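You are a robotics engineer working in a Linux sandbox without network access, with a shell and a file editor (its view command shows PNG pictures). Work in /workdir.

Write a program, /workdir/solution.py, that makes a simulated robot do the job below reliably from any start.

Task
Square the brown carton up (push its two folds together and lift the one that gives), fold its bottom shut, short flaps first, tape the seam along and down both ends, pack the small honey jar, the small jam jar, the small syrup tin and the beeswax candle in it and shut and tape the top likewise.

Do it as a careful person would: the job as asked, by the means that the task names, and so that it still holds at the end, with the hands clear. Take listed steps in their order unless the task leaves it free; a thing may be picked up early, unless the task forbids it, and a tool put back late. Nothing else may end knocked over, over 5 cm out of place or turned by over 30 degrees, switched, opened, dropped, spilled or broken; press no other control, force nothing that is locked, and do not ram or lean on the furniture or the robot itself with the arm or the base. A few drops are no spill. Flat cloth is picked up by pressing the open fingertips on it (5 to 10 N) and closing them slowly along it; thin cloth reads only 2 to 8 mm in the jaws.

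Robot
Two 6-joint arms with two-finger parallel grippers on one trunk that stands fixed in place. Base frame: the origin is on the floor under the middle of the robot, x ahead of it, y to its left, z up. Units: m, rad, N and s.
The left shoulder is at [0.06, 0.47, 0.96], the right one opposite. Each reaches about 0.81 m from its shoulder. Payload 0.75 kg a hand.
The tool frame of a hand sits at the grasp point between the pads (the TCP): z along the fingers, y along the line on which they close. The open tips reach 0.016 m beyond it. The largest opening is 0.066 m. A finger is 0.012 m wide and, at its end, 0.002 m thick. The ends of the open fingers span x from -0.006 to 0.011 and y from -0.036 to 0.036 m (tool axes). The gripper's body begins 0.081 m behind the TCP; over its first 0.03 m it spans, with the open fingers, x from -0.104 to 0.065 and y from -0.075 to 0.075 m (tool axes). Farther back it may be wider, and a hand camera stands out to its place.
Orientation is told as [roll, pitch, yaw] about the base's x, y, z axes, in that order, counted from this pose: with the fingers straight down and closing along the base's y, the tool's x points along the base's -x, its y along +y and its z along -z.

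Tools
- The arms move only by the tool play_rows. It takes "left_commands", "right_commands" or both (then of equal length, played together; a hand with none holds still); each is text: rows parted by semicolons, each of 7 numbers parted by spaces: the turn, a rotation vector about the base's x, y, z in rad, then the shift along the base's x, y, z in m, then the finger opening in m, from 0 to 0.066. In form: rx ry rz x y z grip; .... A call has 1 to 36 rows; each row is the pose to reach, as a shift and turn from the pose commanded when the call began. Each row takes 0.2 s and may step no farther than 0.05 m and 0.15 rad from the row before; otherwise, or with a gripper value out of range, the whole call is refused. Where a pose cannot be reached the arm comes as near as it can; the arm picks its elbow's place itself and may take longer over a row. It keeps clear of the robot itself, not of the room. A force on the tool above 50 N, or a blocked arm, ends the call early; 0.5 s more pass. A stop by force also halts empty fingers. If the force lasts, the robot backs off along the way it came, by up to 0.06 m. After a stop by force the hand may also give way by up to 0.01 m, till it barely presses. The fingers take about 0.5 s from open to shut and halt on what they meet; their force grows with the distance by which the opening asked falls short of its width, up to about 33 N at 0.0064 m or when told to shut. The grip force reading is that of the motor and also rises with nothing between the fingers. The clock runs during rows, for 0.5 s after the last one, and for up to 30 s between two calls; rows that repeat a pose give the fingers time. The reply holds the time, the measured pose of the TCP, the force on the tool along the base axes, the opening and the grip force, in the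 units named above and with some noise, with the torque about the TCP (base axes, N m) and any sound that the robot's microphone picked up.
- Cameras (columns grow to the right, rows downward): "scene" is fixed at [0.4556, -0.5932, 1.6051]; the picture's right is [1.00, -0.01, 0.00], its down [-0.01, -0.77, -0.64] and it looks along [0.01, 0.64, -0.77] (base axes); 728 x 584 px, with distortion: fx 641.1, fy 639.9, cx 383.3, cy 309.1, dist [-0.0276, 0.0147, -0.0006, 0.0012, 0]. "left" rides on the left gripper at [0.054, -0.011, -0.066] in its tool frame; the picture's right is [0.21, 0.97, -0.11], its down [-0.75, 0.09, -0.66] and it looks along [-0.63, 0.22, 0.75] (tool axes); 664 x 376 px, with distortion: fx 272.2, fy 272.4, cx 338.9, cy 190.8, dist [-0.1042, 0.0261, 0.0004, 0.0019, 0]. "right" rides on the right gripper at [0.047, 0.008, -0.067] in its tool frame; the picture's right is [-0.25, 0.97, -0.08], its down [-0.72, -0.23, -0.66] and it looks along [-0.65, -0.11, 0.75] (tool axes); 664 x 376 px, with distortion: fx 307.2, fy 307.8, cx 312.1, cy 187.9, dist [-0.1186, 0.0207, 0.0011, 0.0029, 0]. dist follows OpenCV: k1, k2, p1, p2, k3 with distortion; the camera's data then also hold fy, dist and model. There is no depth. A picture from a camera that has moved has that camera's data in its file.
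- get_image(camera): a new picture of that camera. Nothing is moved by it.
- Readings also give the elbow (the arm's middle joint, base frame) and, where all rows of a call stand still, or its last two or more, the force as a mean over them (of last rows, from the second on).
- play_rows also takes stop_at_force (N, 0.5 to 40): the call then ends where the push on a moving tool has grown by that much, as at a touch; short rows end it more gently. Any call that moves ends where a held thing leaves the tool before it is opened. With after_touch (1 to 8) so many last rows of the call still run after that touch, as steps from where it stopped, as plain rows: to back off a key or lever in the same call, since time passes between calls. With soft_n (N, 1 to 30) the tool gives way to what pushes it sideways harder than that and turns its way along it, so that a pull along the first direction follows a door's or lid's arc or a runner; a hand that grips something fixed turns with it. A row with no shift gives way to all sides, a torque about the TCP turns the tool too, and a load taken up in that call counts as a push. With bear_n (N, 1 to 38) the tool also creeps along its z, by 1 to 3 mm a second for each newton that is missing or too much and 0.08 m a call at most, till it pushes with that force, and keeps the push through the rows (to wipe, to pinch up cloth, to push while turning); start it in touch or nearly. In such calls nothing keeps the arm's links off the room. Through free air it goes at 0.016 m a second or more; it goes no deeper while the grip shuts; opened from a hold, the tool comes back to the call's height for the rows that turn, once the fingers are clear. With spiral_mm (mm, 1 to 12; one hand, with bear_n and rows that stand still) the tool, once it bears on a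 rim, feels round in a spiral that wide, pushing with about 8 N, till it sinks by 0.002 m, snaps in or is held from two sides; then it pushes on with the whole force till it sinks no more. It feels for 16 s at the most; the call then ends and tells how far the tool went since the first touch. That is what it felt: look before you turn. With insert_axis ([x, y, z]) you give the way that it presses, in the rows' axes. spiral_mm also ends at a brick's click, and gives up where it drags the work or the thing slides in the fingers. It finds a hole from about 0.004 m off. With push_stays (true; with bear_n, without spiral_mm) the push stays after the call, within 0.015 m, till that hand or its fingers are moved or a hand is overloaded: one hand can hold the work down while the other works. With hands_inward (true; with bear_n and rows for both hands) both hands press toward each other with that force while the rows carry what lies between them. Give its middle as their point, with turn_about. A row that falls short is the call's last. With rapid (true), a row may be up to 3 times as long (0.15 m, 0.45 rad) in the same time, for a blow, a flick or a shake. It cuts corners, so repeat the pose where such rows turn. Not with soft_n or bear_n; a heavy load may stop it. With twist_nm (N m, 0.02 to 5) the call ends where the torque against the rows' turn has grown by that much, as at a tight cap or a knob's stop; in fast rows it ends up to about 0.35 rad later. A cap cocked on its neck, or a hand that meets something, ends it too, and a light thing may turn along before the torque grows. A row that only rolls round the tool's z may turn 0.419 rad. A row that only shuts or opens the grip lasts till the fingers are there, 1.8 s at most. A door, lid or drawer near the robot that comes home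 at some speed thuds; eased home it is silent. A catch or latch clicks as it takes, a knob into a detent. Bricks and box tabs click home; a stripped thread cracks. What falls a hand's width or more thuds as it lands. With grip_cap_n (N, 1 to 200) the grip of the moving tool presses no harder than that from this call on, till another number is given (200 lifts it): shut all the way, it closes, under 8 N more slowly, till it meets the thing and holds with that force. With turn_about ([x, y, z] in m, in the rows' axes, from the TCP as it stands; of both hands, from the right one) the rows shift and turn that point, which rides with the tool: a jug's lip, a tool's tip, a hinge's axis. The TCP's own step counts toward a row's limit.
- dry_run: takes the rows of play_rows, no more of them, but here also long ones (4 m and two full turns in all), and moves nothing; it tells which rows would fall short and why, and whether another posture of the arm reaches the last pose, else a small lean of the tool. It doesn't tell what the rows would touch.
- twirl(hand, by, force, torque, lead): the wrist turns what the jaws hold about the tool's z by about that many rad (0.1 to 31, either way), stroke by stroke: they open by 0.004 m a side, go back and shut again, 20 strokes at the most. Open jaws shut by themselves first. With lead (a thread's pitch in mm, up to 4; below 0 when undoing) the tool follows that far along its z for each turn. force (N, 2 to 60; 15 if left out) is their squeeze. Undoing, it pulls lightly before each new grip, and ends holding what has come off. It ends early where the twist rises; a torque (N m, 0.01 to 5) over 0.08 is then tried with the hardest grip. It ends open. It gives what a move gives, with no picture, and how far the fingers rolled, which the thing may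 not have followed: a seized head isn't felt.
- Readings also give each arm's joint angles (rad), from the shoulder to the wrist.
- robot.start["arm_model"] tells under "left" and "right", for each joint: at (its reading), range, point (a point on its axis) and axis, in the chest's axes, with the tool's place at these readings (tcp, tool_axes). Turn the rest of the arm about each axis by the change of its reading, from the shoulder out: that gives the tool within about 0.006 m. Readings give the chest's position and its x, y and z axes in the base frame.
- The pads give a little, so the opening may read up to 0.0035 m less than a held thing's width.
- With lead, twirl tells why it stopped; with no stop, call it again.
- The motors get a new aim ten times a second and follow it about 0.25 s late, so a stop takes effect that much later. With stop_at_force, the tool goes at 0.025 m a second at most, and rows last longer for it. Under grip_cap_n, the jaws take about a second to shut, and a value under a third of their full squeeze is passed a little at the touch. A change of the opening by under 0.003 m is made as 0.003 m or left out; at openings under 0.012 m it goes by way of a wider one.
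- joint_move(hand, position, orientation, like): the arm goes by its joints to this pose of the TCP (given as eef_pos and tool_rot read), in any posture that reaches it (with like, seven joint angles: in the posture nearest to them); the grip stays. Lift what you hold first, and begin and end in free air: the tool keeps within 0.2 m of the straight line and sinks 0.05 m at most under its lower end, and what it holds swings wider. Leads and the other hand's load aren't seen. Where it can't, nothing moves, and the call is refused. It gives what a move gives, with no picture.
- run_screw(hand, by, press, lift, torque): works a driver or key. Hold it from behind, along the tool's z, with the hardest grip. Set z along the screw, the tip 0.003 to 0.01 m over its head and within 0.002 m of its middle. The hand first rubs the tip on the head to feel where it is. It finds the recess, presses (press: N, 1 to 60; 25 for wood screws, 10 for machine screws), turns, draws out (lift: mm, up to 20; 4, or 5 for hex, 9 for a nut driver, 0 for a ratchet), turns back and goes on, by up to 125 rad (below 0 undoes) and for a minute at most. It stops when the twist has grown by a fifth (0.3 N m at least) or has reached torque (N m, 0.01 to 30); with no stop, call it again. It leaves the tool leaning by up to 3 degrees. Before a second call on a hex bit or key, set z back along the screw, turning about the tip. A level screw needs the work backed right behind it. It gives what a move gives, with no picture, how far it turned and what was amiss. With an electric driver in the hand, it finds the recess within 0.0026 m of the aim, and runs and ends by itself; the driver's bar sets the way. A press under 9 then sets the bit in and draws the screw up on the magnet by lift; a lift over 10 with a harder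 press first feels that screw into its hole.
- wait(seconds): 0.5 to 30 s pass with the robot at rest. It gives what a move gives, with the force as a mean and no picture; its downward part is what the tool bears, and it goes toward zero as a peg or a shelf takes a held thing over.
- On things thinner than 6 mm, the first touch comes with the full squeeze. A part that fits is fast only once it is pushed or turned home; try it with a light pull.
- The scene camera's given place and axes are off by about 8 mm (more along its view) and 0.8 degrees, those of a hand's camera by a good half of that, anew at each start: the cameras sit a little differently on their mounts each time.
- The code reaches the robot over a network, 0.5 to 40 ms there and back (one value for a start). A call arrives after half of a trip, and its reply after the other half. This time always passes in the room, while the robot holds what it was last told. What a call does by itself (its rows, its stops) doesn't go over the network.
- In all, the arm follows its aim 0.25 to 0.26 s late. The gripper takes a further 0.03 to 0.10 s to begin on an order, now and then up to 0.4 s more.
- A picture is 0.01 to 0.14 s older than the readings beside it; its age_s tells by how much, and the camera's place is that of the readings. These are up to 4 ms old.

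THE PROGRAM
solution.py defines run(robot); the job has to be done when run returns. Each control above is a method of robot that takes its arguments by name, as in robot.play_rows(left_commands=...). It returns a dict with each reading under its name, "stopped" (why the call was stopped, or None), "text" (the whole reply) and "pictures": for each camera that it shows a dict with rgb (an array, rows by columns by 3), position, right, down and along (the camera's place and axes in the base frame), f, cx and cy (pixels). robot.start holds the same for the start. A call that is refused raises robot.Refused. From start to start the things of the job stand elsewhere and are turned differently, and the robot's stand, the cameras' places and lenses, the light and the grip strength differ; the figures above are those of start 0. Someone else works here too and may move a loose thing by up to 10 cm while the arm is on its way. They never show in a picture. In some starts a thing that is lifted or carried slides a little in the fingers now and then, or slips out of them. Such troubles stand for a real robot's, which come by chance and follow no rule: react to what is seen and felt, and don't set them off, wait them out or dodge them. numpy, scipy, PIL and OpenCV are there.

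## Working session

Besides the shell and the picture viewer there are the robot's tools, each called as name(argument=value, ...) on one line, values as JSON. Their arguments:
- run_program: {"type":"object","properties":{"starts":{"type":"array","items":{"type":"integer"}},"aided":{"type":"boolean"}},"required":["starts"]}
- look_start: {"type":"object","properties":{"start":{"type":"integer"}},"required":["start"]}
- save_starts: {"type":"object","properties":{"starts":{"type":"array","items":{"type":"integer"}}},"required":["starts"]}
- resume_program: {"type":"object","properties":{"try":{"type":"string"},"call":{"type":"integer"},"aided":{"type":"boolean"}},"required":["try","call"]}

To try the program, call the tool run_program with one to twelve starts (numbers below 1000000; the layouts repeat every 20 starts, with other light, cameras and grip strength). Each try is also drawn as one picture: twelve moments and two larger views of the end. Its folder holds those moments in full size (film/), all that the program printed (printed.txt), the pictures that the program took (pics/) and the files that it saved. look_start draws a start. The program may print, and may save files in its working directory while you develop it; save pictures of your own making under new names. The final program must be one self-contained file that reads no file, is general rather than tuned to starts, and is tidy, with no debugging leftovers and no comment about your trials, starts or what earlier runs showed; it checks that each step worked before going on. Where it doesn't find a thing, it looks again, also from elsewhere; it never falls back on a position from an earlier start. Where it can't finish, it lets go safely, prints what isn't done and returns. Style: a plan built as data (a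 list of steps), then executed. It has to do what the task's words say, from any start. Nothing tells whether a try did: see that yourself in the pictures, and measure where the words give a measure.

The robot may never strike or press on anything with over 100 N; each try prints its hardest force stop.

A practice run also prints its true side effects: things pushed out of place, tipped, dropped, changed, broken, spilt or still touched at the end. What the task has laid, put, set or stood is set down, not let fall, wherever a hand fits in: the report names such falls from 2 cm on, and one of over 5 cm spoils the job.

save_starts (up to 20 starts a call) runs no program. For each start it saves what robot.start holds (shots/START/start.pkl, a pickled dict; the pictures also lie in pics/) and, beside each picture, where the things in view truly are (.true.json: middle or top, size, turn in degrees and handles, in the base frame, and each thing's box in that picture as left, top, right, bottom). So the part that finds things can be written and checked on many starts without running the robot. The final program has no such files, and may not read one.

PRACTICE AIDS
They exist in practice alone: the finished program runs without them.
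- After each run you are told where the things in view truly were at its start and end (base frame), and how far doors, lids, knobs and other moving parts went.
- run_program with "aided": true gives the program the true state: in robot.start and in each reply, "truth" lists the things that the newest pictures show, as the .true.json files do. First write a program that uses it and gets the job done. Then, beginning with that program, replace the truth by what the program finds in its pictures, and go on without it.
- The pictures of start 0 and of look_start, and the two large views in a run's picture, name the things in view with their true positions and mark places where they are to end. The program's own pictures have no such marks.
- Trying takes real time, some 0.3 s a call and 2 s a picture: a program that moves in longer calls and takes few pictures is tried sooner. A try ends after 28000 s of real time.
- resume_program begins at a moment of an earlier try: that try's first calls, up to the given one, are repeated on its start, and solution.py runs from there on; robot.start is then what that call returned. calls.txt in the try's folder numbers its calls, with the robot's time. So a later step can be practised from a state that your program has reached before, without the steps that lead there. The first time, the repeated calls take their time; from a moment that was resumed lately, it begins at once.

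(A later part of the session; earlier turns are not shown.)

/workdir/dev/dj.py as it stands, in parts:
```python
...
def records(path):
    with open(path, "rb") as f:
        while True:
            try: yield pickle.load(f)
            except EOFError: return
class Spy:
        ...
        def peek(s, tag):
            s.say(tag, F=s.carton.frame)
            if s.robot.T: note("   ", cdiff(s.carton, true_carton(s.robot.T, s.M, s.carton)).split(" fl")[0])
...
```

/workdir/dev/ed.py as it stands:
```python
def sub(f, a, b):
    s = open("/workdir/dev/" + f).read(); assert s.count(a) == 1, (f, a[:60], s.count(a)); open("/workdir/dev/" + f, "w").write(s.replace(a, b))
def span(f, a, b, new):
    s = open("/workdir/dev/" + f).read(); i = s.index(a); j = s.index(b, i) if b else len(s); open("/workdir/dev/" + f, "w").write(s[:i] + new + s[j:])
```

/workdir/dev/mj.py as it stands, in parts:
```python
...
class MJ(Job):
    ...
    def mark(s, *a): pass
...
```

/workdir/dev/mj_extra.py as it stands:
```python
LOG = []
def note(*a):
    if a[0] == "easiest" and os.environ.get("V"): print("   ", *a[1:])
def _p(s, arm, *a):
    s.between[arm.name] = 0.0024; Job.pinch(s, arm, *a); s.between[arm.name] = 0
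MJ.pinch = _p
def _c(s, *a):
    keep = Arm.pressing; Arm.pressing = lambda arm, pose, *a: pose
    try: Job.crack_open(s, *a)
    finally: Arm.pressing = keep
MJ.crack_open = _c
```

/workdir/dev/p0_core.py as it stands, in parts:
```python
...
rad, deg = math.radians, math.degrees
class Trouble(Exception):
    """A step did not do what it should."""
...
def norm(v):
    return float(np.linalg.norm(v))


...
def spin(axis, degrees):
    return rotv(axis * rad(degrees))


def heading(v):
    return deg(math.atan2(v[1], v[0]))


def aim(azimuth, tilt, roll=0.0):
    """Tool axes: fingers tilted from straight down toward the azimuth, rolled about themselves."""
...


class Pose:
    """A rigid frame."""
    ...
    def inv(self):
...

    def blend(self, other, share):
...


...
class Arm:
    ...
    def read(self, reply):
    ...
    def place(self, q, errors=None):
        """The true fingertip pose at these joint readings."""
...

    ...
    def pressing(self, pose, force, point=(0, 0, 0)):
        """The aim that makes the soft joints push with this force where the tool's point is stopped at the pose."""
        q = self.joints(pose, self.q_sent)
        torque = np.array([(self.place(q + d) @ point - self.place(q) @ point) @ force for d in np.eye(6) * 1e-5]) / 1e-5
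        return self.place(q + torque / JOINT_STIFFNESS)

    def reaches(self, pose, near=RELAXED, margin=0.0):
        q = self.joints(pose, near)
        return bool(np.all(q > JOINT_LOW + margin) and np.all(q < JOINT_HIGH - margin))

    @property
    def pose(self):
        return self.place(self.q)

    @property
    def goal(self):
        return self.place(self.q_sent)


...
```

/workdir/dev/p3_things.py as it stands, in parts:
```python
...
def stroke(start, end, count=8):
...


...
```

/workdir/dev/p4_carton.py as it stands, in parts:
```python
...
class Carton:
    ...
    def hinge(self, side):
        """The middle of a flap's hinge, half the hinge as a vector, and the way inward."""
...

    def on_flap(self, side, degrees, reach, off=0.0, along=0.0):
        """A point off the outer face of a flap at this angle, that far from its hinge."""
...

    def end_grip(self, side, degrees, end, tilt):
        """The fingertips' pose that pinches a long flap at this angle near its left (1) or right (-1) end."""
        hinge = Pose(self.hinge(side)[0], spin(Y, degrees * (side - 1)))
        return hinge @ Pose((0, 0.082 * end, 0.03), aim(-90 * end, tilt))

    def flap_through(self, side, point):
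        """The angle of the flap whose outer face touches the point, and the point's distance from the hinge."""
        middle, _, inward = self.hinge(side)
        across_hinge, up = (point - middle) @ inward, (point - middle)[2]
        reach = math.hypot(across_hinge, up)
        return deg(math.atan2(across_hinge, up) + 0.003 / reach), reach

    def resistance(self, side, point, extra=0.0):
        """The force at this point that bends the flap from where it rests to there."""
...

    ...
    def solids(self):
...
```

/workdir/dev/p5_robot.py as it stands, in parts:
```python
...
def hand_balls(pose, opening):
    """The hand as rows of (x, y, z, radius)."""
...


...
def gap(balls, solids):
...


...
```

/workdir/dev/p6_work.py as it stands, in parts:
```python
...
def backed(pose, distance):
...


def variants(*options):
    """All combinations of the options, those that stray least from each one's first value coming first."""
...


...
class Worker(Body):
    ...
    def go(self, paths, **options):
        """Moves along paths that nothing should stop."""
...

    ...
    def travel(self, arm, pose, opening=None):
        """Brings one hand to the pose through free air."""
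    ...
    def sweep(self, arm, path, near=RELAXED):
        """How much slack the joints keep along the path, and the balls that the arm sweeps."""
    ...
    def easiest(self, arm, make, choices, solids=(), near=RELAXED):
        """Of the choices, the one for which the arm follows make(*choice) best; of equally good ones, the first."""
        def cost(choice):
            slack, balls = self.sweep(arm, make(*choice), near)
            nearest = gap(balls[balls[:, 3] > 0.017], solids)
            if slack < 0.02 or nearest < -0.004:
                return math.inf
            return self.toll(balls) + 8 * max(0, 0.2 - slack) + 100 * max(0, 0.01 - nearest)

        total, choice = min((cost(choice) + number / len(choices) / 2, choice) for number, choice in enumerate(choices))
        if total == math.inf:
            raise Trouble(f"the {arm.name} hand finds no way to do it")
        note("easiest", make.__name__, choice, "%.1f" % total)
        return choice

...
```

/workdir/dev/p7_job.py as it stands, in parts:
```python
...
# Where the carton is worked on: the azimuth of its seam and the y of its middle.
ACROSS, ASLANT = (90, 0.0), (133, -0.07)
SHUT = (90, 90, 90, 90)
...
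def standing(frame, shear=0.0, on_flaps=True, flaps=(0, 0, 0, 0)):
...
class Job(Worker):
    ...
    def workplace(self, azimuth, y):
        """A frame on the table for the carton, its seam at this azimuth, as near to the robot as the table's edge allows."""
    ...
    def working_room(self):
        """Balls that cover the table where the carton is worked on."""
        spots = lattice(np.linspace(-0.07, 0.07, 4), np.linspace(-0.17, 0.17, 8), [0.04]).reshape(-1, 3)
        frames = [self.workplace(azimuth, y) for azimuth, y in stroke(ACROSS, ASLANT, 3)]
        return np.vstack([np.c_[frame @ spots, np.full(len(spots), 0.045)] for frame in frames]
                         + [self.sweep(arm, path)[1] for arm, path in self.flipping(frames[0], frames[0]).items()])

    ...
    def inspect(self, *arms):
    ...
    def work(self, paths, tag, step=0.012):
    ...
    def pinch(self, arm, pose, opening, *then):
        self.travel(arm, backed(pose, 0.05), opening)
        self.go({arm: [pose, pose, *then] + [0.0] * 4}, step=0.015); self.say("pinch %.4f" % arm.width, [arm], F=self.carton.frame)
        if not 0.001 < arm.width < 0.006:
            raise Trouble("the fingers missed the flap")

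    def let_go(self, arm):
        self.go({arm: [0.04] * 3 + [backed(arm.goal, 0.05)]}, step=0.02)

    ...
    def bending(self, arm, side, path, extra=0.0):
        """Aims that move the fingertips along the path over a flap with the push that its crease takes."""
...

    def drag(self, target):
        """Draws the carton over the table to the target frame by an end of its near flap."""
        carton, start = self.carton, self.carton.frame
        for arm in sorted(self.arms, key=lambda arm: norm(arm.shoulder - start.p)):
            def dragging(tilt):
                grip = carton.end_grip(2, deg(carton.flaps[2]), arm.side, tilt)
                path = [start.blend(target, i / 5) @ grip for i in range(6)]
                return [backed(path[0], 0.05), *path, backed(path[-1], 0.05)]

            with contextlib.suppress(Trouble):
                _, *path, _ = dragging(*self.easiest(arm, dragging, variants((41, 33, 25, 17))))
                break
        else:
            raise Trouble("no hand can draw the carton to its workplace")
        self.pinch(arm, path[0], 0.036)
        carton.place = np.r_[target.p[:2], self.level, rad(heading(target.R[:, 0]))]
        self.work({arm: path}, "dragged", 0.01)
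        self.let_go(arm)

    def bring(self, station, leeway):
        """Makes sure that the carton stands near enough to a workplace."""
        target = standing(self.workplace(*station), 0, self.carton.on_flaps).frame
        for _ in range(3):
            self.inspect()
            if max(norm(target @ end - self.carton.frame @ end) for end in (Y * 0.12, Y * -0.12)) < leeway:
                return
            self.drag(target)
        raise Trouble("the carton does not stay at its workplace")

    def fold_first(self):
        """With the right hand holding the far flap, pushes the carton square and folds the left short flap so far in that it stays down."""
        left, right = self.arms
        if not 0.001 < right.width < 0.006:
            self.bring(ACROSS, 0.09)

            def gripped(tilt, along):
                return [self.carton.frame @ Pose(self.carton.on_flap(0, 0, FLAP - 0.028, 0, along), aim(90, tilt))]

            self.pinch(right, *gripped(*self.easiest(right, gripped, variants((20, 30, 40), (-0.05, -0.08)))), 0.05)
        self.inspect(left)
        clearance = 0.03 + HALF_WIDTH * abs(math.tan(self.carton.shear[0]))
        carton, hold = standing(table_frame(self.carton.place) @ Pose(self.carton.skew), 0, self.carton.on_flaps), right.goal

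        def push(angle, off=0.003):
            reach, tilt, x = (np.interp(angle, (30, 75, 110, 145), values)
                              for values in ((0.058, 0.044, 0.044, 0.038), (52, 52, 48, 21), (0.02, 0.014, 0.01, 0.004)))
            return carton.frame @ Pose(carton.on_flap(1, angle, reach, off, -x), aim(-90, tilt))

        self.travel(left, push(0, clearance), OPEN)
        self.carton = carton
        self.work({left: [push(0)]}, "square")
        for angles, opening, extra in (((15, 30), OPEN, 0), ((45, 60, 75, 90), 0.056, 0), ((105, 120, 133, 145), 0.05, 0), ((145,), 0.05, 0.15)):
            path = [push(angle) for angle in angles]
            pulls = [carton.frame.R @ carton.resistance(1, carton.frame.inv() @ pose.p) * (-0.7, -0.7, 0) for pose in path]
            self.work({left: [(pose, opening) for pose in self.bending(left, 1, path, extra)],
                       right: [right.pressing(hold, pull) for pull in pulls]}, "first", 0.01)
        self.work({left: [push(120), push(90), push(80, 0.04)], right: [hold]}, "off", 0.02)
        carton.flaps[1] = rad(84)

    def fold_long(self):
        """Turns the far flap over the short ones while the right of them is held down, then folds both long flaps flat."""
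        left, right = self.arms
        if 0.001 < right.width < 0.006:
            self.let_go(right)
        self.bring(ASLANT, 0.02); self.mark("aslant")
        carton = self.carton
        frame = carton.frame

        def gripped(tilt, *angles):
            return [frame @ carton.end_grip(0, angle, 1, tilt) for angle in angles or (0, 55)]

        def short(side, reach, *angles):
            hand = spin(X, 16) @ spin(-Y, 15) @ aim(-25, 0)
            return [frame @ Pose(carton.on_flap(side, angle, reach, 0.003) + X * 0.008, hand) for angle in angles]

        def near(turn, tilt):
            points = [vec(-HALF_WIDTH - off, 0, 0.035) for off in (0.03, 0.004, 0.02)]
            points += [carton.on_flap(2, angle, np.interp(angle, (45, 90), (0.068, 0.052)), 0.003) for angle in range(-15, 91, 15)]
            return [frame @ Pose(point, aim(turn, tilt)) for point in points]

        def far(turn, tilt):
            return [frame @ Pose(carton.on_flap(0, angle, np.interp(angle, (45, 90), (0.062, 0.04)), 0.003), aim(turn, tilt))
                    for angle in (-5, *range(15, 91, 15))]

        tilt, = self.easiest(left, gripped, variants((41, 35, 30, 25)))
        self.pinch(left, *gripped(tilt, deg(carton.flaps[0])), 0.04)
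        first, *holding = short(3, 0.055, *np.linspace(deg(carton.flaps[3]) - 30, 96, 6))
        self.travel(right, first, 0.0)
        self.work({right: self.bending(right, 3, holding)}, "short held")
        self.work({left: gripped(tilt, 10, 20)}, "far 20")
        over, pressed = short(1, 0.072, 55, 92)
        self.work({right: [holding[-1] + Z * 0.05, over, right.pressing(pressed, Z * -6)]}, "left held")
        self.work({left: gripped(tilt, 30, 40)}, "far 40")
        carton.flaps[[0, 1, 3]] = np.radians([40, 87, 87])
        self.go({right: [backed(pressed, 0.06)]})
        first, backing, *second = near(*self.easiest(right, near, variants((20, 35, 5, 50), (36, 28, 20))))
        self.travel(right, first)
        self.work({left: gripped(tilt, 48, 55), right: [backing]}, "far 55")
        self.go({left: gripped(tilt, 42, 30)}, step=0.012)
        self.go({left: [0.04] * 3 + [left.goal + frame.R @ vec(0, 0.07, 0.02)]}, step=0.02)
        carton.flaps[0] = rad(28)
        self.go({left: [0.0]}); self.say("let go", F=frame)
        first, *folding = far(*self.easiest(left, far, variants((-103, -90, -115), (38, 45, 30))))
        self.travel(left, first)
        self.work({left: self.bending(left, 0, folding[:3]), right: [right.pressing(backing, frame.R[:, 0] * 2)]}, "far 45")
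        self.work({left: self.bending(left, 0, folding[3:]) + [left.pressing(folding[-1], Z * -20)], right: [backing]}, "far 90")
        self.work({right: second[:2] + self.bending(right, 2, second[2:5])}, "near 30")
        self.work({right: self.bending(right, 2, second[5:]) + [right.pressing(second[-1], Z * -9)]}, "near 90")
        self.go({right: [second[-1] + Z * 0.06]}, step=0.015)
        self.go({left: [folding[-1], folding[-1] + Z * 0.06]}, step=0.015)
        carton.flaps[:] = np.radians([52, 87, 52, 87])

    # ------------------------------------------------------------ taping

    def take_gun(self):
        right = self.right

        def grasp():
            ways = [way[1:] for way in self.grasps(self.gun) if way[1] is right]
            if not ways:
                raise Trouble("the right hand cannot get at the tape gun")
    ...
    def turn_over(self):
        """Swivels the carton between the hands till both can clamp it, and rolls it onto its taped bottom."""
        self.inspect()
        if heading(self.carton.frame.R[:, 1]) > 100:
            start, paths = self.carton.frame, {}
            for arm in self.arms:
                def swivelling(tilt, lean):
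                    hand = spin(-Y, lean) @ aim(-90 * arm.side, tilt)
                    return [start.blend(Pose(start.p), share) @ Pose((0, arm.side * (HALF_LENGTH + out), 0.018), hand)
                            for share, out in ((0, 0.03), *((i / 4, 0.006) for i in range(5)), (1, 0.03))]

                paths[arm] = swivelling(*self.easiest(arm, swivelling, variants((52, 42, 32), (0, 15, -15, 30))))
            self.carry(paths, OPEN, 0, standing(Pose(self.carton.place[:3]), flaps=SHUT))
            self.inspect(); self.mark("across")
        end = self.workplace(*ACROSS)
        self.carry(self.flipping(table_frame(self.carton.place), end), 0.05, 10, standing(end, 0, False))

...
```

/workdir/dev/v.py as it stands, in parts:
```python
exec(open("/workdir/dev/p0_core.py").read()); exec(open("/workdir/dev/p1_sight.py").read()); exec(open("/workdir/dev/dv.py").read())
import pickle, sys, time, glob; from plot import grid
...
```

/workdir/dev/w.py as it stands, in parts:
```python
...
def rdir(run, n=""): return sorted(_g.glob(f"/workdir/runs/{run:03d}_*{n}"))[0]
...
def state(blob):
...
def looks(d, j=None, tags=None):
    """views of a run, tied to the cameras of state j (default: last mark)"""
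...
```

View /workdir/my/b.png

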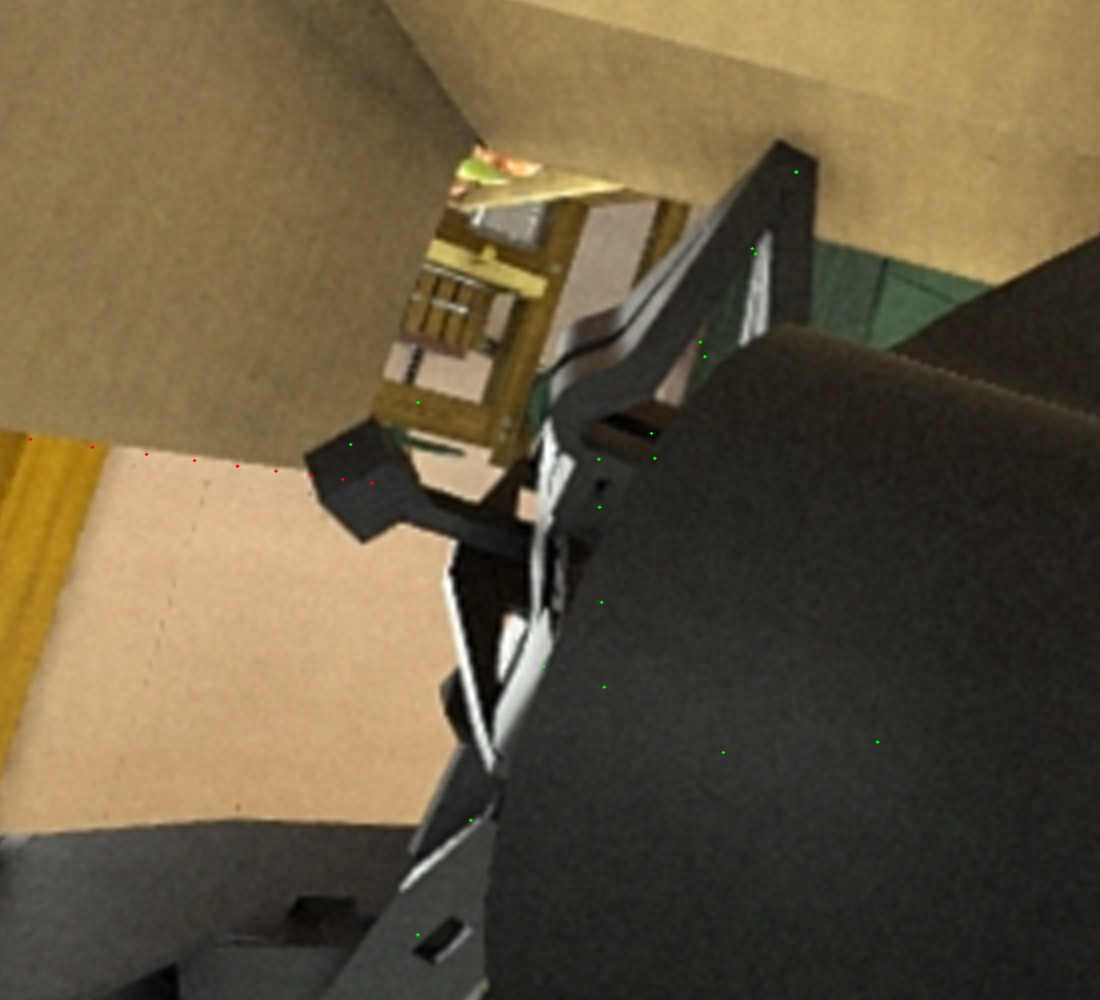

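```bash
cd /workdir/dev; cat lm.py | head -30; cat > t.py <<'E'
exec(open("w.py").read())
R = list(records(rdir(78) + "/looks.pkl")); j = state(R[-1]["state"])
L = j.left; L.errors[:] = 0
for az, y in ((90, 0), (90, -0.05), (100, -0.04), (110, -0.05), (120, -0.06), (133, -0.07)):
  for roll in (0, 180):
    out = []
    for tilt in (30, 40, 50, 60, 70):
        e, g = 9, 9
        for x in (0.41, 0.45):
          for on in (True, False):
            C = standing(Pose((x, y, 0.74), spin(Z, az - 90)), 0, on); F = C.frame; near = C.solids()[6]
            P = [F @ Pose(C.hinge(0)[0], spin(Y, -a)) @ Pose((0, 0.09, 0.03), aim(-90, tilt, roll)) for a in range(0, 86, 5)]
            e = min(e, j.sweep(L, [backed(P[0], 0.05)] + P)[0]); g = min(g, min(gap(hand_balls(p, 0), [near]) for p in P))
        out.append("%d: %.2f/%d" % (tilt, e, g * 1000))
    print(az, y, roll, *out, sep="   ")
E
python3 t.py
```

```text
"""offline job on a true layout"""
exec(open("/workdir/dev/w.py").read())
LAY = pickle.load(open("/workdir/dev/lay.pkl", "rb"))
EDGE = {0: (334, -30, 9), 1: (245, -51, -2), 2: (212, -60, -6), 3: (281, 7, 13), 4: (236, -8, 8), 5: (243, -116, -9), 6: (280, 11, 10), 7: (222, -71, -1), 8: (286, -35, -4), 9: (238, -55, -7), 14: (250, -50, 0), 16: (250, -50, 0)}
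def layout(n, cls=None, robot=None):
    r = robot or State(); r.start = pickle.load(open(f"/workdir/shots/{n}/start.pkl", "rb")); j = (cls or Job)(r); T = LAY[n]; F = flat_frame(T); j.level = z = F.p[2]
    j.flat.place = np.r_[F.p, rad(heading(F.R[:, 0]))]
    for th in (*j.items, j.gun):
        t = [t for k, t in T.items() if th.name in k][0]; th.place = np.r_[t["centre"][:2], z, rad(t["yaw"])]
    t = T.get("carton leaflet", dict(centre=[0.84, 0, 0], yaw=-69) if n == 0 else dict(centre=[0.8, 0, 0], yaw=-90)); j.leaflet.place = np.r_[(np.array(t["centre"]) - spin(Z, t["yaw"] + 90) @ X * 0.103)[:2], z, rad(t["yaw"] + 90)]
    if n in EDGE: x, y, a = EDGE[n]; j.table = Solid(Pose((x / 1e3, y / 1e3, z - 0.4), spin(Z, a)) @ Pose(X * 0.35), (0.35, 0.6, 0.4))
    else: j.table = state(list(records(rdir(53, 100 + n) + "/marks.pkl"))[-1]["state"]).table; j.table.pose.p[2] = z - 0.4
    g = lattice(np.arange(0.14, 0.92, 0.015), np.arange(-0.78, 0.78, 0.015), [z]).reshape(-1, 3); j.spots = g[(j.table.distance(g - Z * 0.1) < -0.055)]
    return j
90   0   0   30: -0.12/-29   40: -4.78/-29   50: -5.02/-14   60: -5.09/11   70: -5.14/36
90   0   180   30: -0.13/11   40: -0.07/28   50: 0.08/33   60: 0.38/44   70: 0.34/58
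90   -0.05   0   30: -0.12/-29   40: -0.04/-29   50: -4.98/-14   60: -5.07/11   70: -5.13/36
90   -0.05   180   30: -4.69/11   40: -0.04/28   50: -0.01/33   60: 0.28/44   70: 0.30/58
100   -0.04   0   30: 0.02/-29   40: -0.06/-29   50: -4.90/-14   60: -5.07/11   70: -0.07/36
100   -0.04   180   30: -4.98/11   40: -0.07/28   50: -0.07/33   60: -0.01/44   70: 0.27/58
110   -0.05   0   30: 0.19/-29   40: -0.05/-29   50: -0.08/-14   60: -4.93/11   70: -5.13/36
110   -0.05   180   30: -0.12/11   40: -4.95/28   50: -0.09/33   60: -0.10/44   70: -0.02/58
120   -0.06   0   30: 0.28/-29   40: 0.01/-29   50: -0.07/-14   60: -0.08/11   70: -5.13/36
120   -0.06   180   30: -5.11/11   40: -5.10/28   50: -0.07/33   60: -0.09/44   70: -0.07/58
133   -0.07   0   30: 0.16/-29   40: 0.04/-29   50: -0.18/-14   60: -0.16/11   70: -0.12/36
133   -0.07   180   30: -0.11/11   40: -0.11/28   50: -0.19/33   60: -0.14/44   70: -0.12/58
```

```bash
cd /workdir/dev
cat m2 m3 mj.py ed.py; for n in 0 3 12 15; do V=1 python3 mj.py "square_up stand_up" $n | grep tipping; done
```

```text
#!/bin/bash
# m2 "steps": mock on all layouts with two processes
cd /workdir/dev; python3 mj.py "$1" $(seq 0 9) > /tmp/a.txt 2>&1 & python3 mj.py "$1" $(seq 10 19) > /tmp/b.txt 2>&1; wait; cat /tmp/a.txt /tmp/b.txt | awk '/ ok /{ok=ok" "$1":"$3; next}{print substr($0,1,230)}END{print "ok:",ok}'
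#!/bin/bash
cd /workdir/dev; . ./all.sh; (V=1 python3 mj.py "$ALL" $(seq 0 9) > /tmp/a.txt 2>&1 & V=1 python3 mj.py "$ALL" $(seq 10 19) > /tmp/b.txt 2>&1; wait); cat /tmp/a.txt /tmp/b.txt | awk '/^    packing/{p=p" "$3*1000 substr($4,1,1)} /^[0-9A-Z]/{if($2=="ok")printf "%s:%s; ",$1,p; else print "\n"substr($0,1,170),p; p=""}'
"""ideal mock of the job on true layouts: mj.py 'step step' layouts"""
import warnings; warnings.simplefilter("ignore")
exec(open("/workdir/dev/lm.py").read())
class Mock:
    class Refused(Exception): pass
    def boot(s): s.now = dict(s.start); s.arms = {h: Arm(h, s.start) for h in HANDS}; s.t = 0
    def play_rows(s, **k):
        for h, a in s.arms.items():
            if h + "_commands" in k:
                rows = k[h + "_commands"].split(";"); real = getattr(s.j, h); q = real.q_sent.copy(); P = real.chain(q); q[[0, 3, 5]] *= -a.side; w = float(rows[-1].split()[6])
                s.now.update({h + "_eef_pos": list(P.p), h + "_tool_rot": list(Rotation.from_matrix(P.R @ DOWN.T).as_euler("xyz")), h + "_joint angles": list(np.insert(q, 2, 0)), h + "_grip_width": max(w, s.j.between.get(h, 0))})
        s.t += 0.5 + 0.2 * len(rows); s.now["clock"] = s.t; s.now["text"] = "heard: rip snap"
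        return dict(s.now)
    def joint_move(s, hand, **k): return s.play_rows(**{hand + "_commands": "0 0 0 0 0 0 %f" % s.now[hand + "_grip_width"]})
    def wait(s, seconds): return dict(s.now)
class MJ(Job):
    def look(s, *e): return []
    def find_again(s, *a): return True
    def track(s, *a, **k): return True
    def say(s, *a, **k): pass
    peek = gunsay = say
    def feel(s, arm, way, most): s.move({arm: [arm.goal + way * 0.018]}); return True
    def mark(s, *a): pass
    def pick(s, th, choose):
        def c():
            r = choose(); s.between[r[0].name] = r[2]; return r
        p = th.place.copy(); r = super().pick(th, c); s.log.append(th.name[:3] + ints(p[:2] * 100)); return r
    def put(s, arm, frame, *a, **k):
        super().put(arm, frame, *a, **k); s.between[arm.name] = 0; s.log[-1] += ints(frame.p[:2] * 100)
if os.path.exists("/workdir/dev/mj_extra.py"): exec(open("/workdir/dev/mj_extra.py").read())
def mock(n, steps):
    r = Mock(); j = layout(n, MJ, r); r.boot(); r.j = j; j.between = {}; j.log = []; t = time.time()
    try:
        for a in j.arms: j.swing(a, mirrored(a, *REST))
        for name in steps: getattr(j, name.split(":")[0])(*name.split(":")[2:])
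        print(n, "ok %.0fs/%.0fs" % (r.t, time.time() - t), *j.log, flush=True)
    except Trouble as e: print(n, name, e, ["%s:%d" % (f.name, f.lineno) for f in traceback.extract_tb(e.__traceback__) if "p7" in f.filename or "p6" in f.filename or "p8" in f.filename], *j.log, flush=True)
    return j
if __name__ == "__main__" and len(sys.argv) > 1 and sys.argv[0].endswith("mj.py"):
    for n in map(int, sys.argv[2:] or range(20)): mock(n, sys.argv[1].split())
def sub(f, a, b):
    s = open("/workdir/dev/" + f).read(); assert s.count(a) == 1, (f, a[:60], s.count(a)); open("/workdir/dev/" + f, "w").write(s.replace(a, b))
def span(f, a, b, new):
    s = open("/workdir/dev/" + f).read(); i = s.index(a); j = s.index(b, i) if b else len(s); open("/workdir/dev/" + f, "w").write(s[:i] + new + s[j:])
    tipping (20, -0.12, 90) 0.4
    tipping (20, -0.04, 90) 0.0
    tipping (20, -0.09, 90) 0.4
    tipping (20, -0.06, 90) 0.1
```

```bash
cd /workdir/dev; cat > e.py <<'E'
from ed import *
span("p4_carton.py", "    def end_grip", "    def flap_through", '''    def grip(self, side, degrees, end, tilt, roll=0):
        """The fingertips' pose that pinches a long flap from the left (1) or right (-1), at its very end if no short flap stands there."""
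        hinge = Pose(self.hinge(side)[0], spin(Y, degrees * (side - 1)))
        return hinge @ Pose((0, end * (0.09 if self.flaps[2 - end] > 1 else 0.045), 0.057), aim(-90 * end, tilt, roll))

''')
sub("p0_core.py", '''    @property
    def goal(self):
        return self.place(self.q_sent)
''', '''    @property
    def goal(self):
        return self.place(self.q_sent)

    @property
    def has_card(self):
        return 0.001 < self.width < 0.006
''')
sub("p7_job.py", "if not 0.001 < arm.width < 0.006:", "if not arm.has_card:")
span("p7_job.py", "    def drag(self", "    def bring(", '''    def against(self, arm, hold, side, path):
        """Aims that keep the pinching hand at its hold while the other one bends a flap along the path."""
        frame = self.carton.frame
        return [arm.pressing(hold, frame.R @ self.carton.resistance(side, frame.inv() @ pose.p) * (-0.7, -0.7, 0)) for pose in path]

    def drag(self, target):
        """Draws the carton over the table to the target frame by a long flap."""
        carton, start = self.carton, self.carton.frame
        for arm, side in itertools.product(sorted(self.arms, key=lambda arm: norm(arm.shoulder - start.p)), (2, 0)):
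            def dragging(tilt, roll):
                path = [start.blend(target, i / 5) @ carton.grip(side, deg(carton.flaps[side]), arm.side, tilt, roll) for i in range(6)]
                return [backed(path[0], 0.05), *path, backed(path[-1], 0.05)]

            others = [solid for number, solid in enumerate(carton.solids()) if number != 4 + side]
            choices = [choice for choice in variants((30, 40, 20, 50, 60), (0, 180)) if gap(hand_balls(dragging(*choice)[1], 0.03), others) > 0]
            with contextlib.suppress(Trouble):
                _, *path, _ = dragging(*self.easiest(arm, dragging, choices))
                break
        else:
            raise Trouble("no hand can draw the carton to its workplace")
        self.pinch(arm, path[0], 0.03)
        carton.place = np.r_[target.p[:2], self.level, rad(heading(target.R[:, 0]))]
        self.work({arm: path}, "dragged", 0.01)
        self.let_go(arm)

''')
sub("p7_job.py", "self.go({arm: [0.04] * 3 + [backed(arm.goal, 0.05)]}, step=0.02)", "self.go({arm: [0.03] * 3 + [backed(arm.goal, 0.05)]}, step=0.02)")
sub("p6_work.py", "total, choice = min((cost(choice) + number / len(choices) / 2, choice) for number, choice in enumerate(choices))",
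 "total, choice = min(((cost(choice) + number / len(choices) / 2, choice) for number, choice in enumerate(choices)), default=(math.inf, None))")
span("p7_job.py", "        if not 0.001 < right.width < 0.006:", "        self.inspect(left)\n        clearance", '''        if not right.has_card:
            self.bring(ACROSS, 0.06)

            def gripped(tilt):
                return [self.carton.frame @ self.carton.grip(0, deg(self.carton.flaps[0]), -1, tilt)]

            self.pinch(right, *gripped(*self.easiest(right, gripped, variants((20, 30, 40)))), 0.05)
''')
span("p7_job.py", "            pulls = [", "        self.work({left: [push(120)", '''            self.work({left: [(pose, opening) for pose in self.bending(left, 1, path, extra)], right: self.against(right, hold, 1, path)}, "first", 0.01)
''')
span("p7_job.py", "    def fold_long", "    # ------------------------------------------------------------ taping", '''    def fold_long(self):
        """The left hand turns the far flap over the short ones, which the right hand presses down by turns; then the near flap follows."""
        left, right = self.arms
        if right.has_card:
            self.let_go(right)
        self.bring(ACROSS, 0.05); self.mark("across")
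        carton = self.carton
        frame = carton.frame

        def gripped(tilt, *angles):
            return [frame @ carton.grip(0, angle, 1, tilt, 180) for angle in angles or (0, 30, 60, 85)]

        def short(side, angle, reach, x=0.013):
            return frame @ Pose(carton.on_flap(side, angle, reach, 0.003) + X * x, spin(X, 16) @ spin(-Y, 15) @ aim(-25, 0))

        def far(turn, tilt):
            return [frame @ Pose(carton.on_flap(0, angle, 0.045, off, -0.02), aim(turn, tilt)) for angle, off in ((75, 0.05), (75, 0.003), (90, 0.003))]

        def near(turn, tilt):
            return [frame @ Pose(carton.on_flap(2, angle, np.interp(angle, (45, 90), (0.068, 0.052)), 0.003), aim(turn, tilt))
                    for angle in range(-15, 91, 15)]

        tilt, = self.easiest(left, gripped, variants((62, 70, 55)))
        hold, = gripped(tilt, deg(carton.flaps[0]))
        self.pinch(left, hold, 0.04)
        first, *path = [short(3, angle, np.interp(angle, (30, 70), (0.056, 0.066)), 0.045) for angle in np.linspace(deg(carton.flaps[3]) - 30, 96, 7)]
        self.travel(right, first, 0.0)
        path.append(short(3, 96, 0.06))
        self.work({right: self.bending(right, 3, path), left: self.against(left, hold, 3, path)}, "short held")
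        self.work({left: gripped(tilt, 12, 24)}, "far 20")
        self.work({right: [path[-1] + Z * 0.05, short(1, 55, 0.072), right.pressing(short(1, 92, 0.072), Z * -5)]}, "left held")
        self.work({left: gripped(tilt, 36, 48)}, "far 40")
        self.go({right: [backed(short(1, 92, 0.072), 0.11)]})
        self.work({left: gripped(tilt, 60, 72, 85)}, "far 75")
        carton.flaps[[0, 1, 3]] = np.radians([75, 88, 88])
        over, *flat = far(*self.easiest(right, far, variants((103, 90, 115), (38, 45, 30))))
        self.travel(right, over)
        self.work({right: [flat[0], right.pressing(flat[0], Z * -5)]}, "taken")
        self.work({left: [(*gripped(tilt, 75), 0.012)] * 2 + [backed(*gripped(tilt, 75), 0.06)]}, "left out", 0.015)
        self.work({right: [right.pressing(flat[1], Z * -28)]}, "far 90")
        carton.flaps[[0, 1, 3]] = rad(90)
        first, *path = near(*self.easiest(left, near, variants((-40, -25, -55), (36, 28, 20))))
        self.travel(left, first, 0.0)
        self.work({left: self.bending(left, 2, path[:3])}, "near 30")
        self.work({left: self.bending(left, 2, path[3:]) + [left.pressing(path[-1], Z * -9)]}, "near 90")
        self.go({left: [path[-1] + Z * 0.06], right: [flat[1], flat[1] + Z * 0.06]}, step=0.015)
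        carton.flaps[:] = np.radians([50, 87, 50, 87]); self.peek("folded")

''')
sub("p7_job.py", "ACROSS, ASLANT = (90, 0.0), (133, -0.07)", "MIDWAY, ACROSS, ASLANT = (90, 0.0), (90, -0.04), (133, -0.07)")
sub("p7_job.py", "for azimuth, y in stroke(ACROSS, ASLANT, 3)]", "for azimuth, y in stroke(MIDWAY, ASLANT, 3)]")
sub("p7_job.py", "end = self.workplace(*ACROSS)\n", "end = self.workplace(*MIDWAY)\n")
E
PYTHONPATH=. python3 e.py; ./m3
```

```text
0: 11l 11l 4r 4r 9l 9l 5r 5r; 1: 11r 11r 3l 3l 9l 9l 5r 5r; 2: 11l 11l 4r 4r 9l 9l 5r 5r; 3: 11r 11r 3l 3l 9l 9l 5r 5r; 4: 11r 11r 3l 3l 9l 9l 5r 5r; 5: 11r 11r 3l 3l 9l 9l 5r 5r; 6: 11r 11r 4r 4r 9l 9l 7l 7l; 7: 11l 11l 3l 3l 9r 9r 4r 4r; 8: 11r 11r 3l 3l 9l 9l 5r 5r; 9: 11l 11l 3l 3l 9r 9r 4r 4r; 10: 11r 11r 3l 3l 9l 9l 5r 5r; 11: 11r 11r 4r 4r 9l 9l 5l 5l; 12: 11l 11l 4r 4r 9r 9r 5l; 13: 11r 11r 4r 4r 9l 9l 5l 5l; 14: 11l 11l 4r 4r 9l 9l 5r 5r; 15: 11r 11r 3l 3l 9r 9r 5l 5l; 16: 11r 11r 4r 4r 9l 9l 7l 7l; 17: 11l 11l 4r 4r 9r 9r 5l 5l; 18: 11l 11l 4r 4r 9r 9r 5l 5l; 19: 11l 11l 3l 3l 7r 7r 5r 5r; 
```

```bash
cd /workdir/dev; grep -h "dragging\|  far\|  near\|gripped" /tmp/a.txt /tmp/b.txt | sort | uniq -c | sort -rn | head -14; ./mkd survey square_up stand_up fold_first fold_long
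```

```text
     67     dragging (30, 0) 0.0
     40     near (-40, 36) 0.0
     40     gripped (62,) 0.0
     40     gripped (20,) 0.0
     40     far (103, 38) 0.0
     40     dragging (50, 180) 0.1
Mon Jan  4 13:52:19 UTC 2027
```

resume_program(try="070_start27", call=122, aided=true)

```text
start 27: the program ran to its end; ended at 245 s after 23 calls; force stops 0; side effects: gift carton front bottom is still touched; picture: runs/079_start27/film.png
truly, at the start (base frame, m): small honey jar middle [0.351, 0.247, 0.775], turned -174.0 degrees; brown carton inside top [0.392, 0.017, 0.829], turned -102.0 degrees; small jam jar middle [0.483, 0.26, 0.772], turned 170.0 degrees; small syrup tin middle [0.303, -0.389, 0.776], turned 125.0 degrees; beeswax candle middle [0.565, -0.293, 0.77], turned 32.0 degrees; brown carton left bottom flap middle [0.354, 0.061, 0.75], turned to 0.0 degrees (shut 90.0, open 0.0); brown carton front bottom flap middle [0.343, 0.027, 0.743], turned to 0.0 degrees (shut 90.0, open 0.0); brown carton left wall middle [0.442, 0.042, 0.75], turned to 2.0 degrees (shut 90.0, open 0.0); brown carton back bottom flap middle [0.308, -0.139, 0.752], turned to 0.0 degrees (shut 90.0, open 0.0); brown carton right bottom flap middle [0.305, -0.174, 0.746], turned to -0.0 degrees (shut 90.0, open 0.0); brown carton left top flap middle [0.53, 0.024, 0.75], turned to 0.0 degrees (shut 90.0, open 0.0); brown carton back wall middle [0.4, -0.158, 0.752], turned to 178.0 degrees (shut 90.0, open 0.0); brown carton front top flap middle [0.527, -0.011, 0.743], turned to 0.0 degrees (shut 90.0, open 0.0); brown carton right wall middle [0.393, -0.193, 0.746], turned to 2.0 degrees (shut 90.0, open 0.0); brown carton back top flap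 middle [0.492, -0.178, 0.752], turned to 0.0 degrees (shut 90.0, open 0.0); brown carton right top flap middle [0.481, -0.211, 0.746], turned to -0.0 degrees (shut 90.0, open 0.0)
truly, at the end (base frame, m): brown carton middle [0.322, -0.047, 0.877], turned -91.0 degrees; small honey jar middle [0.298, 0.271, 0.775], turned -174.0 degrees; brown carton inside top [0.408, -0.05, 0.922], turned -91.0 degrees; small jam jar middle [0.415, 0.287, 0.772], turned 170.0 degrees; small syrup tin middle [0.303, -0.389, 0.776], turned 125.0 degrees; beeswax candle middle [0.565, -0.293, 0.77], turned 32.0 degrees; brown carton front bottom flap middle [0.353, -0.048, 0.958], turned to 46.3 degrees (shut 90.0, open 0.0); brown carton back bottom flap middle [0.461, -0.053, 0.954], turned to 52.3 degrees (shut 90.0, open 0.0); brown carton right bottom flap middle [0.407, -0.13, 0.926], turned to 88.1 degrees (shut 90.0, open 0.0); brown carton left bottom flap middle [0.41, 0.028, 0.926], turned to 87.8 degrees (shut 90.0, open 0.0); brown carton back wall middle [0.495, -0.054, 0.877], turned to 90.9 degrees (shut 90.0, open 0.0); brown carton right wall middle [0.406, -0.173, 0.877], turned to 89.1 degrees (shut 90.0, open 0.0); brown carton left wall middle [0.412, 0.071, 0.877], turned to 89.1 degrees (shut 90.0, open 0.0); brown carton back top flap middle [0.495, -0.054, 0.784], turned to 0.3 degrees (shut 90.0, open 0.0); brown carton front top flap middle [0.323, -0.047, 0.784], turned to 2.1 degrees (shut 90.0, open 0.0); brown carton right top flap middle [0.405, -0.173, 0.787], turned to 0.0 degrees (shut 90.0, open 0.0)
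truly, parts that move: brown carton left bottom flap turns from 90 (shut) to 0 (open) degrees: 0 at the start, 0 to 99.6 on the way, 87.8 at the end; brown carton front bottom flap turns from 90 (shut) to 0 (open) degrees: 0 at the start, 0 to 90.3 on the way, 46.3 at the end; brown carton left wall turns from 90 (shut) to 0 (open) degrees: 2 at the start, 2 to 89.5 on the way, 89.1 at the end; brown carton back bottom flap turns from 90 (shut) to 0 (open) degrees: 0 at the start, 0 to 90.3 on the way, 52.3 at the end; brown carton right bottom flap turns from 90 (shut) to 0 (open) degrees: -0 at the start, -0 to 97.3 on the way, 88.1 at the end; brown carton left top flap turns from 90 (shut) to 0 (open) degrees: 0 at the start, 0 to 0 on the way, 0 at the end; brown carton back wall turns from 90 (shut) to 0 (open) degrees: 178 at the start, 90.5 to 178 on the way, 90.9 at the end; brown carton front top flap turns from 90 (shut) to 0 (open) degrees: 0 at the start, -7.8 to 2.7 on the way, 2.1 at the end
resumed 070_start27 fold_first 0.0003
```

```bash
cd /workdir/dev; ./nt 79 -
```

```text
== 079_start27
guess (1,-8,0) yaw0 sh0/-3 fl(0,84,0,0)/(0,96,0,0) dz-2
MARK across call 6 t=192.9
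pinch 0.0024 L(87,86,108) e(1,0,0) F(-10,7,1) lb=94 lw=88
short held L(90,87,108) e(3,1,0) F(-3,2,3) R(16,-64,43) e(2,0,5) F(10,8,3) ft=2 lb=77 lw=89 rb=97 | (-2,-2,0) yaw1 sh-3/-1
far 20 L(66,87,104) e(2,1,1) F(12,-5,1) R(15,-64,42) e(1,0,4) F(8,7,3) kb=20 ft=2 lb=77 lw=88 rb=97 | (1,-1,0) yaw0 sh-3/-2
left held L(64,87,104) e(1,0,1) F(11,-4,0) R(6,48,38) e(-2,1,1) F(9,13,2) kb=21 ft=3 lb=100 lw=88 rb=88 | (1,0,0) yaw1 sh-3/-2
far 40 L(46,87,91) e(2,0,2) F(9,-6,0) R(7,47,38) e(-1,1,1) F(7,12,1) kb=45 lb=100 lw=88 rb=89 | (0,1,0) yaw1 sh-3/-2
far 75 L(34,87,73) e(4,1,17) F(-1,6,21) R(-19,21,151) e(0,1,1) F(-1,0,-5) kb=73 ft=-8 lb=91 lw=89 rb=89 | (-5,1,0) yaw1 sh-3/-1
taken L(33,87,70) e(3,0,14) F(-1,5,21) R(46,-25,70) e(3,3,16) F(-4,-3,12) kb=73 ft=-8 lb=96 lw=89 rb=89 | (-1,1,0) yaw2 sh-3/-1
left out L(4,140,70) e(0,1,-3) F(6,-6,-6) R(43,-25,61) e(0,3,7) F(3,3,9) kb=82 ft=-8 lb=89 lw=90 rb=89 | (1,2,0) yaw2 sh-3/-0
far 90 L(4,140,70) e(0,1,-3) F(7,-6,-6) R(40,-26,54) e(6,23,56) F(13,11,42) kb=90 ft=-8 lb=90 lw=89 rb=90 | (4,2,0) yaw1 sh-3/-1
near 30 L(-59,1,109) e(-10,-7,2) F(-12,14,-2) R(42,-26,54) e(8,23,56) F(14,13,41) kb=90 fb=30 lb=90 lw=89 rb=90 | (2,2,0) yaw1 sh-3/-1
near 90 L(-33,6,55) e(6,-4,23) F(3,-1,15) R(40,-26,54) e(6,23,56) F(9,9,43) kb=90 fb=90 ft=2 lb=90 lw=89 rb=90 | (4,2,0) yaw1 sh-3/-1
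folded L(-35,2,111) e(-1,-2,-2) F(0,0,-5) R(42,-24,111) e(0,0,-3) F(1,0,-6) kb=52 fb=46 ft=2 lb=88 lw=89 rb=88 | (7,1,0) yaw2 sh-3/-1
MARK fold_long call 23 t=244.8
```

```bash
cd /workdir/dev; cat > e.py <<'E'
from ed import *
sub("p7_job.py", "(0, 30, 60, 85)]", "(0, 25, 50, 74)]")
sub("p7_job.py", "gripped(tilt, 60, 72, 85)", "gripped(tilt, 60, 74)")
sub("p7_job.py", "((75, 0.05), (75, 0.003), (90, 0.003))", "((72, 0.05), (72, 0.003), (90, 0.003))")
sub("p7_job.py", "[(*gripped(tilt, 75), 0.012)] * 2 + [backed(*gripped(tilt, 75), 0.06)]", "[(*gripped(tilt, 70), 0.012)] * 2 + [backed(*gripped(tilt, 70), 0.06)]")
sub("p7_job.py", "np.radians([75, 88, 88])", "np.radians([72, 88, 88])")
sub("p7_job.py", "flat[1], Z * -28", "flat[1], Z * -22")
sub("p7_job.py", "{left: [path[-1] + Z * 0.06], right: [flat[1], flat[1] + Z * 0.06]}", "{left: [path[-1] + Z * 0.085], right: [flat[1], flat[1] + Z * 0.085]}")
E
PYTHONPATH=. python3 e.py; ./mkd survey square_up stand_up fold_first fold_long tape
```

```text
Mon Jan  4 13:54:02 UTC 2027
```

resume_program(try="070_start27", call=122, aided=true)

```text
start 27: the program ran to its end; ended at 328 s after 86 calls; force stops 0; side effects: none; picture: runs/080_start27/film.png
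truly, at the start (base frame, m): small honey jar middle [0.351, 0.247, 0.775], turned -174.0 degrees; brown carton inside top [0.392, 0.017, 0.829], turned -102.0 degrees; small jam jar middle [0.483, 0.26, 0.772], turned 170.0 degrees; small syrup tin middle [0.303, -0.389, 0.776], turned 125.0 degrees; beeswax candle middle [0.565, -0.293, 0.77], turned 32.0 degrees; brown carton left bottom flap middle [0.354, 0.061, 0.75], turned to 0.0 degrees (shut 90.0, open 0.0); brown carton front bottom flap middle [0.343, 0.027, 0.743], turned to 0.0 degrees (shut 90.0, open 0.0); brown carton left wall middle [0.442, 0.042, 0.75], turned to 2.0 degrees (shut 90.0, open 0.0); brown carton back bottom flap middle [0.308, -0.139, 0.752], turned to 0.0 degrees (shut 90.0, open 0.0); brown carton right bottom flap middle [0.305, -0.174, 0.746], turned to -0.0 degrees (shut 90.0, open 0.0); brown carton left top flap middle [0.53, 0.024, 0.75], turned to 0.0 degrees (shut 90.0, open 0.0); brown carton back wall middle [0.4, -0.158, 0.752], turned to 178.0 degrees (shut 90.0, open 0.0); brown carton front top flap middle [0.527, -0.011, 0.743], turned to 0.0 degrees (shut 90.0, open 0.0); brown carton right wall middle [0.393, -0.193, 0.746], turned to 2.0 degrees (shut 90.0, open 0.0); brown carton back top flap middle [0.492, -0.178, 0.752], turned to 0.0 degrees (shut 90.0, open 0.0); brown carton right top flap middle [0.481, -0.211, 0.746], turned to -0.0 degrees (shut 90.0, open 0.0)
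truly, at the end (base frame, m): brown carton middle [0.351, -0.126, 0.877], turned -47.0 degrees; small honey jar middle [0.298, 0.271, 0.775], turned -174.0 degrees; brown carton inside top [0.414, -0.067, 0.922], turned -47.0 degrees; small jam jar middle [0.415, 0.287, 0.772], turned 170.0 degrees; small syrup tin middle [0.303, -0.389, 0.776], turned 125.0 degrees; beeswax candle middle [0.565, -0.293, 0.77], turned 32.0 degrees; red tape gun middle [0.522, -0.478, 0.77], turned -63.0 degrees; apple middle [0.489, -0.827, 0.737], turned 94.0 degrees; brown carton right wall middle [0.499, -0.158, 0.877], turned to 88.0 degrees (shut 90.0, open 0.0); apple middle [0.579, -0.834, 0.739], turned 93.0 degrees
truly, parts that move: brown carton left bottom flap turns from 90 (shut) to 0 (open) degrees: 0 at the start, 0 to 99.5 on the way, 88.7 at the end; brown carton front bottom flap turns from 90 (shut) to 0 (open) degrees: 0 at the start, 0 to 90.3 on the way, 46.2 at the end; brown carton left wall turns from 90 (shut) to 0 (open) degrees: 2 at the start, 2 to 88.7 on the way, 88 at the end; brown carton back bottom flap turns from 90 (shut) to 0 (open) degrees: 0 at the start, 0 to 90.3 on the way, 52.5 at the end; brown carton right bottom flap turns from 90 (shut) to 0 (open) degrees: -0 at the start, -0 to 97.3 on the way, 88.8 at the end; brown carton left top flap turns from 90 (shut) to 0 (open) degrees: 0 at the start, 0 to 0 on the way, 0 at the end; brown carton back wall turns from 90 (shut) to 0 (open) degrees: 178 at the start, 91.3 to 178 on the way, 92 at the end; brown carton front top flap turns from 90 (shut) to 0 (open) degrees: 0 at the start, 0 to 2.7 on the way, 1.1 at the end
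resumed 070_start27 fold_first 0.0003
TROUBLE tape the fingers do not get hold of the tape gun [1649, 1586, 1828, 1236]
```

```bash
cd /workdir/dev; ./nt 80 - | tail -n +8
```

```text
far 40 L(46,87,91) e(2,1,2) F(10,-5,1) R(7,47,38) e(-1,0,1) F(8,12,1) kb=45 ft=2 lb=100 lw=88 rb=89 | (1,0,0) yaw1 sh-3/-2
far 75 L(32,86,68) e(1,0,2) F(3,-1,6) R(-19,21,150) e(0,1,1) F(-1,0,-5) kb=72 lb=88 lw=88 rb=89 | (0,0,0) yaw0 sh-3/-3
taken L(32,86,64) e(0,0,-2) F(1,-1,3) R(46,-26,67) e(2,2,10) F(8,4,14) kb=76 lb=88 lw=88 rb=89 | (0,0,0) yaw0 sh-3/-3
left out L(8,139,78) e(1,0,-2) F(7,-5,-5) R(43,-25,65) e(-1,3,8) F(4,4,8) kb=78 lb=89 lw=88 rb=90 | (1,0,0) yaw0 sh-3/-2
far 90 L(8,139,78) e(1,0,-2) F(7,-6,-5) R(42,-26,55) e(5,17,45) F(8,7,34) kb=90 lb=90 lw=88 rb=90 | (3,2,0) yaw0 sh-3/-2
near 30 L(-59,1,110) e(-10,-7,2) F(-11,13,-2) R(43,-26,55) e(7,17,45) F(10,8,34) kb=90 fb=29 lb=90 lw=88 rb=90 | (0,1,0) yaw0 sh-3/-2
near 90 L(-32,7,55) e(7,-4,23) F(7,-8,17) R(41,-26,55) e(5,17,45) F(7,6,35) kb=90 kt=-2 fb=90 ft=3 lb=90 lw=88 rb=90 | (3,2,0) yaw0 sh-3/-2
folded L(-35,3,136) e(0,-1,-2) F(1,0,-6) R(41,-23,136) e(-1,1,-2) F(1,1,-5) kb=53 fb=46 ft=2 lb=89 lw=88 rb=89 | (7,0,0) yaw0 sh-3/-2
MARK fold_long call 23 t=244.3
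guess (7,0,0) yaw0 sh-3/-2 fl(50,87,50,87)/(53,89,46,89) dz-2
pinch 0.0024 R(42,-92,84) e(1,1,-1) F(-7,-6,1) kb=54 fb=46 ft=2 lb=89 lw=88 rb=89
dragged L(39,193,189) e(-1,2,-2) F(-1,-7,0) R(40,-94,85) e(-2,-1,0) F(-11,6,1) kb=52 fb=46 lb=89 lw=88 rb=89 | (2,0,0) yaw0 sh-2/-2
guess (2,0,0) yaw0 sh-2/-2 fl(53,89,46,89)/(53,89,46,89) dz-2
again 2 False ta0.25/649(0,-1,0)
again 3 True ta0.99/120(0,-1,0)
again 2 False ta0.25/120(0,-1,0)
again 3 True ta0.99/126(0,0,0)
again 2 False ta0.25/126(0,0,0)
again 3 True ta0.99/126(0,0,0)
again 2 False ta0.25/126(0,0,0)
again 3 True ta0.99/124(-1,0,0)
again 2 False ta0.25/124(-1,0,0)
again 3 True ta0.99/111(1,-4,-6)
again 2 False ta0.25/111(1,-4,-6)
again 3 True ta0.99/104(-1,2,4)
TROUBLE the fingers do not get hold of the tape gun
```

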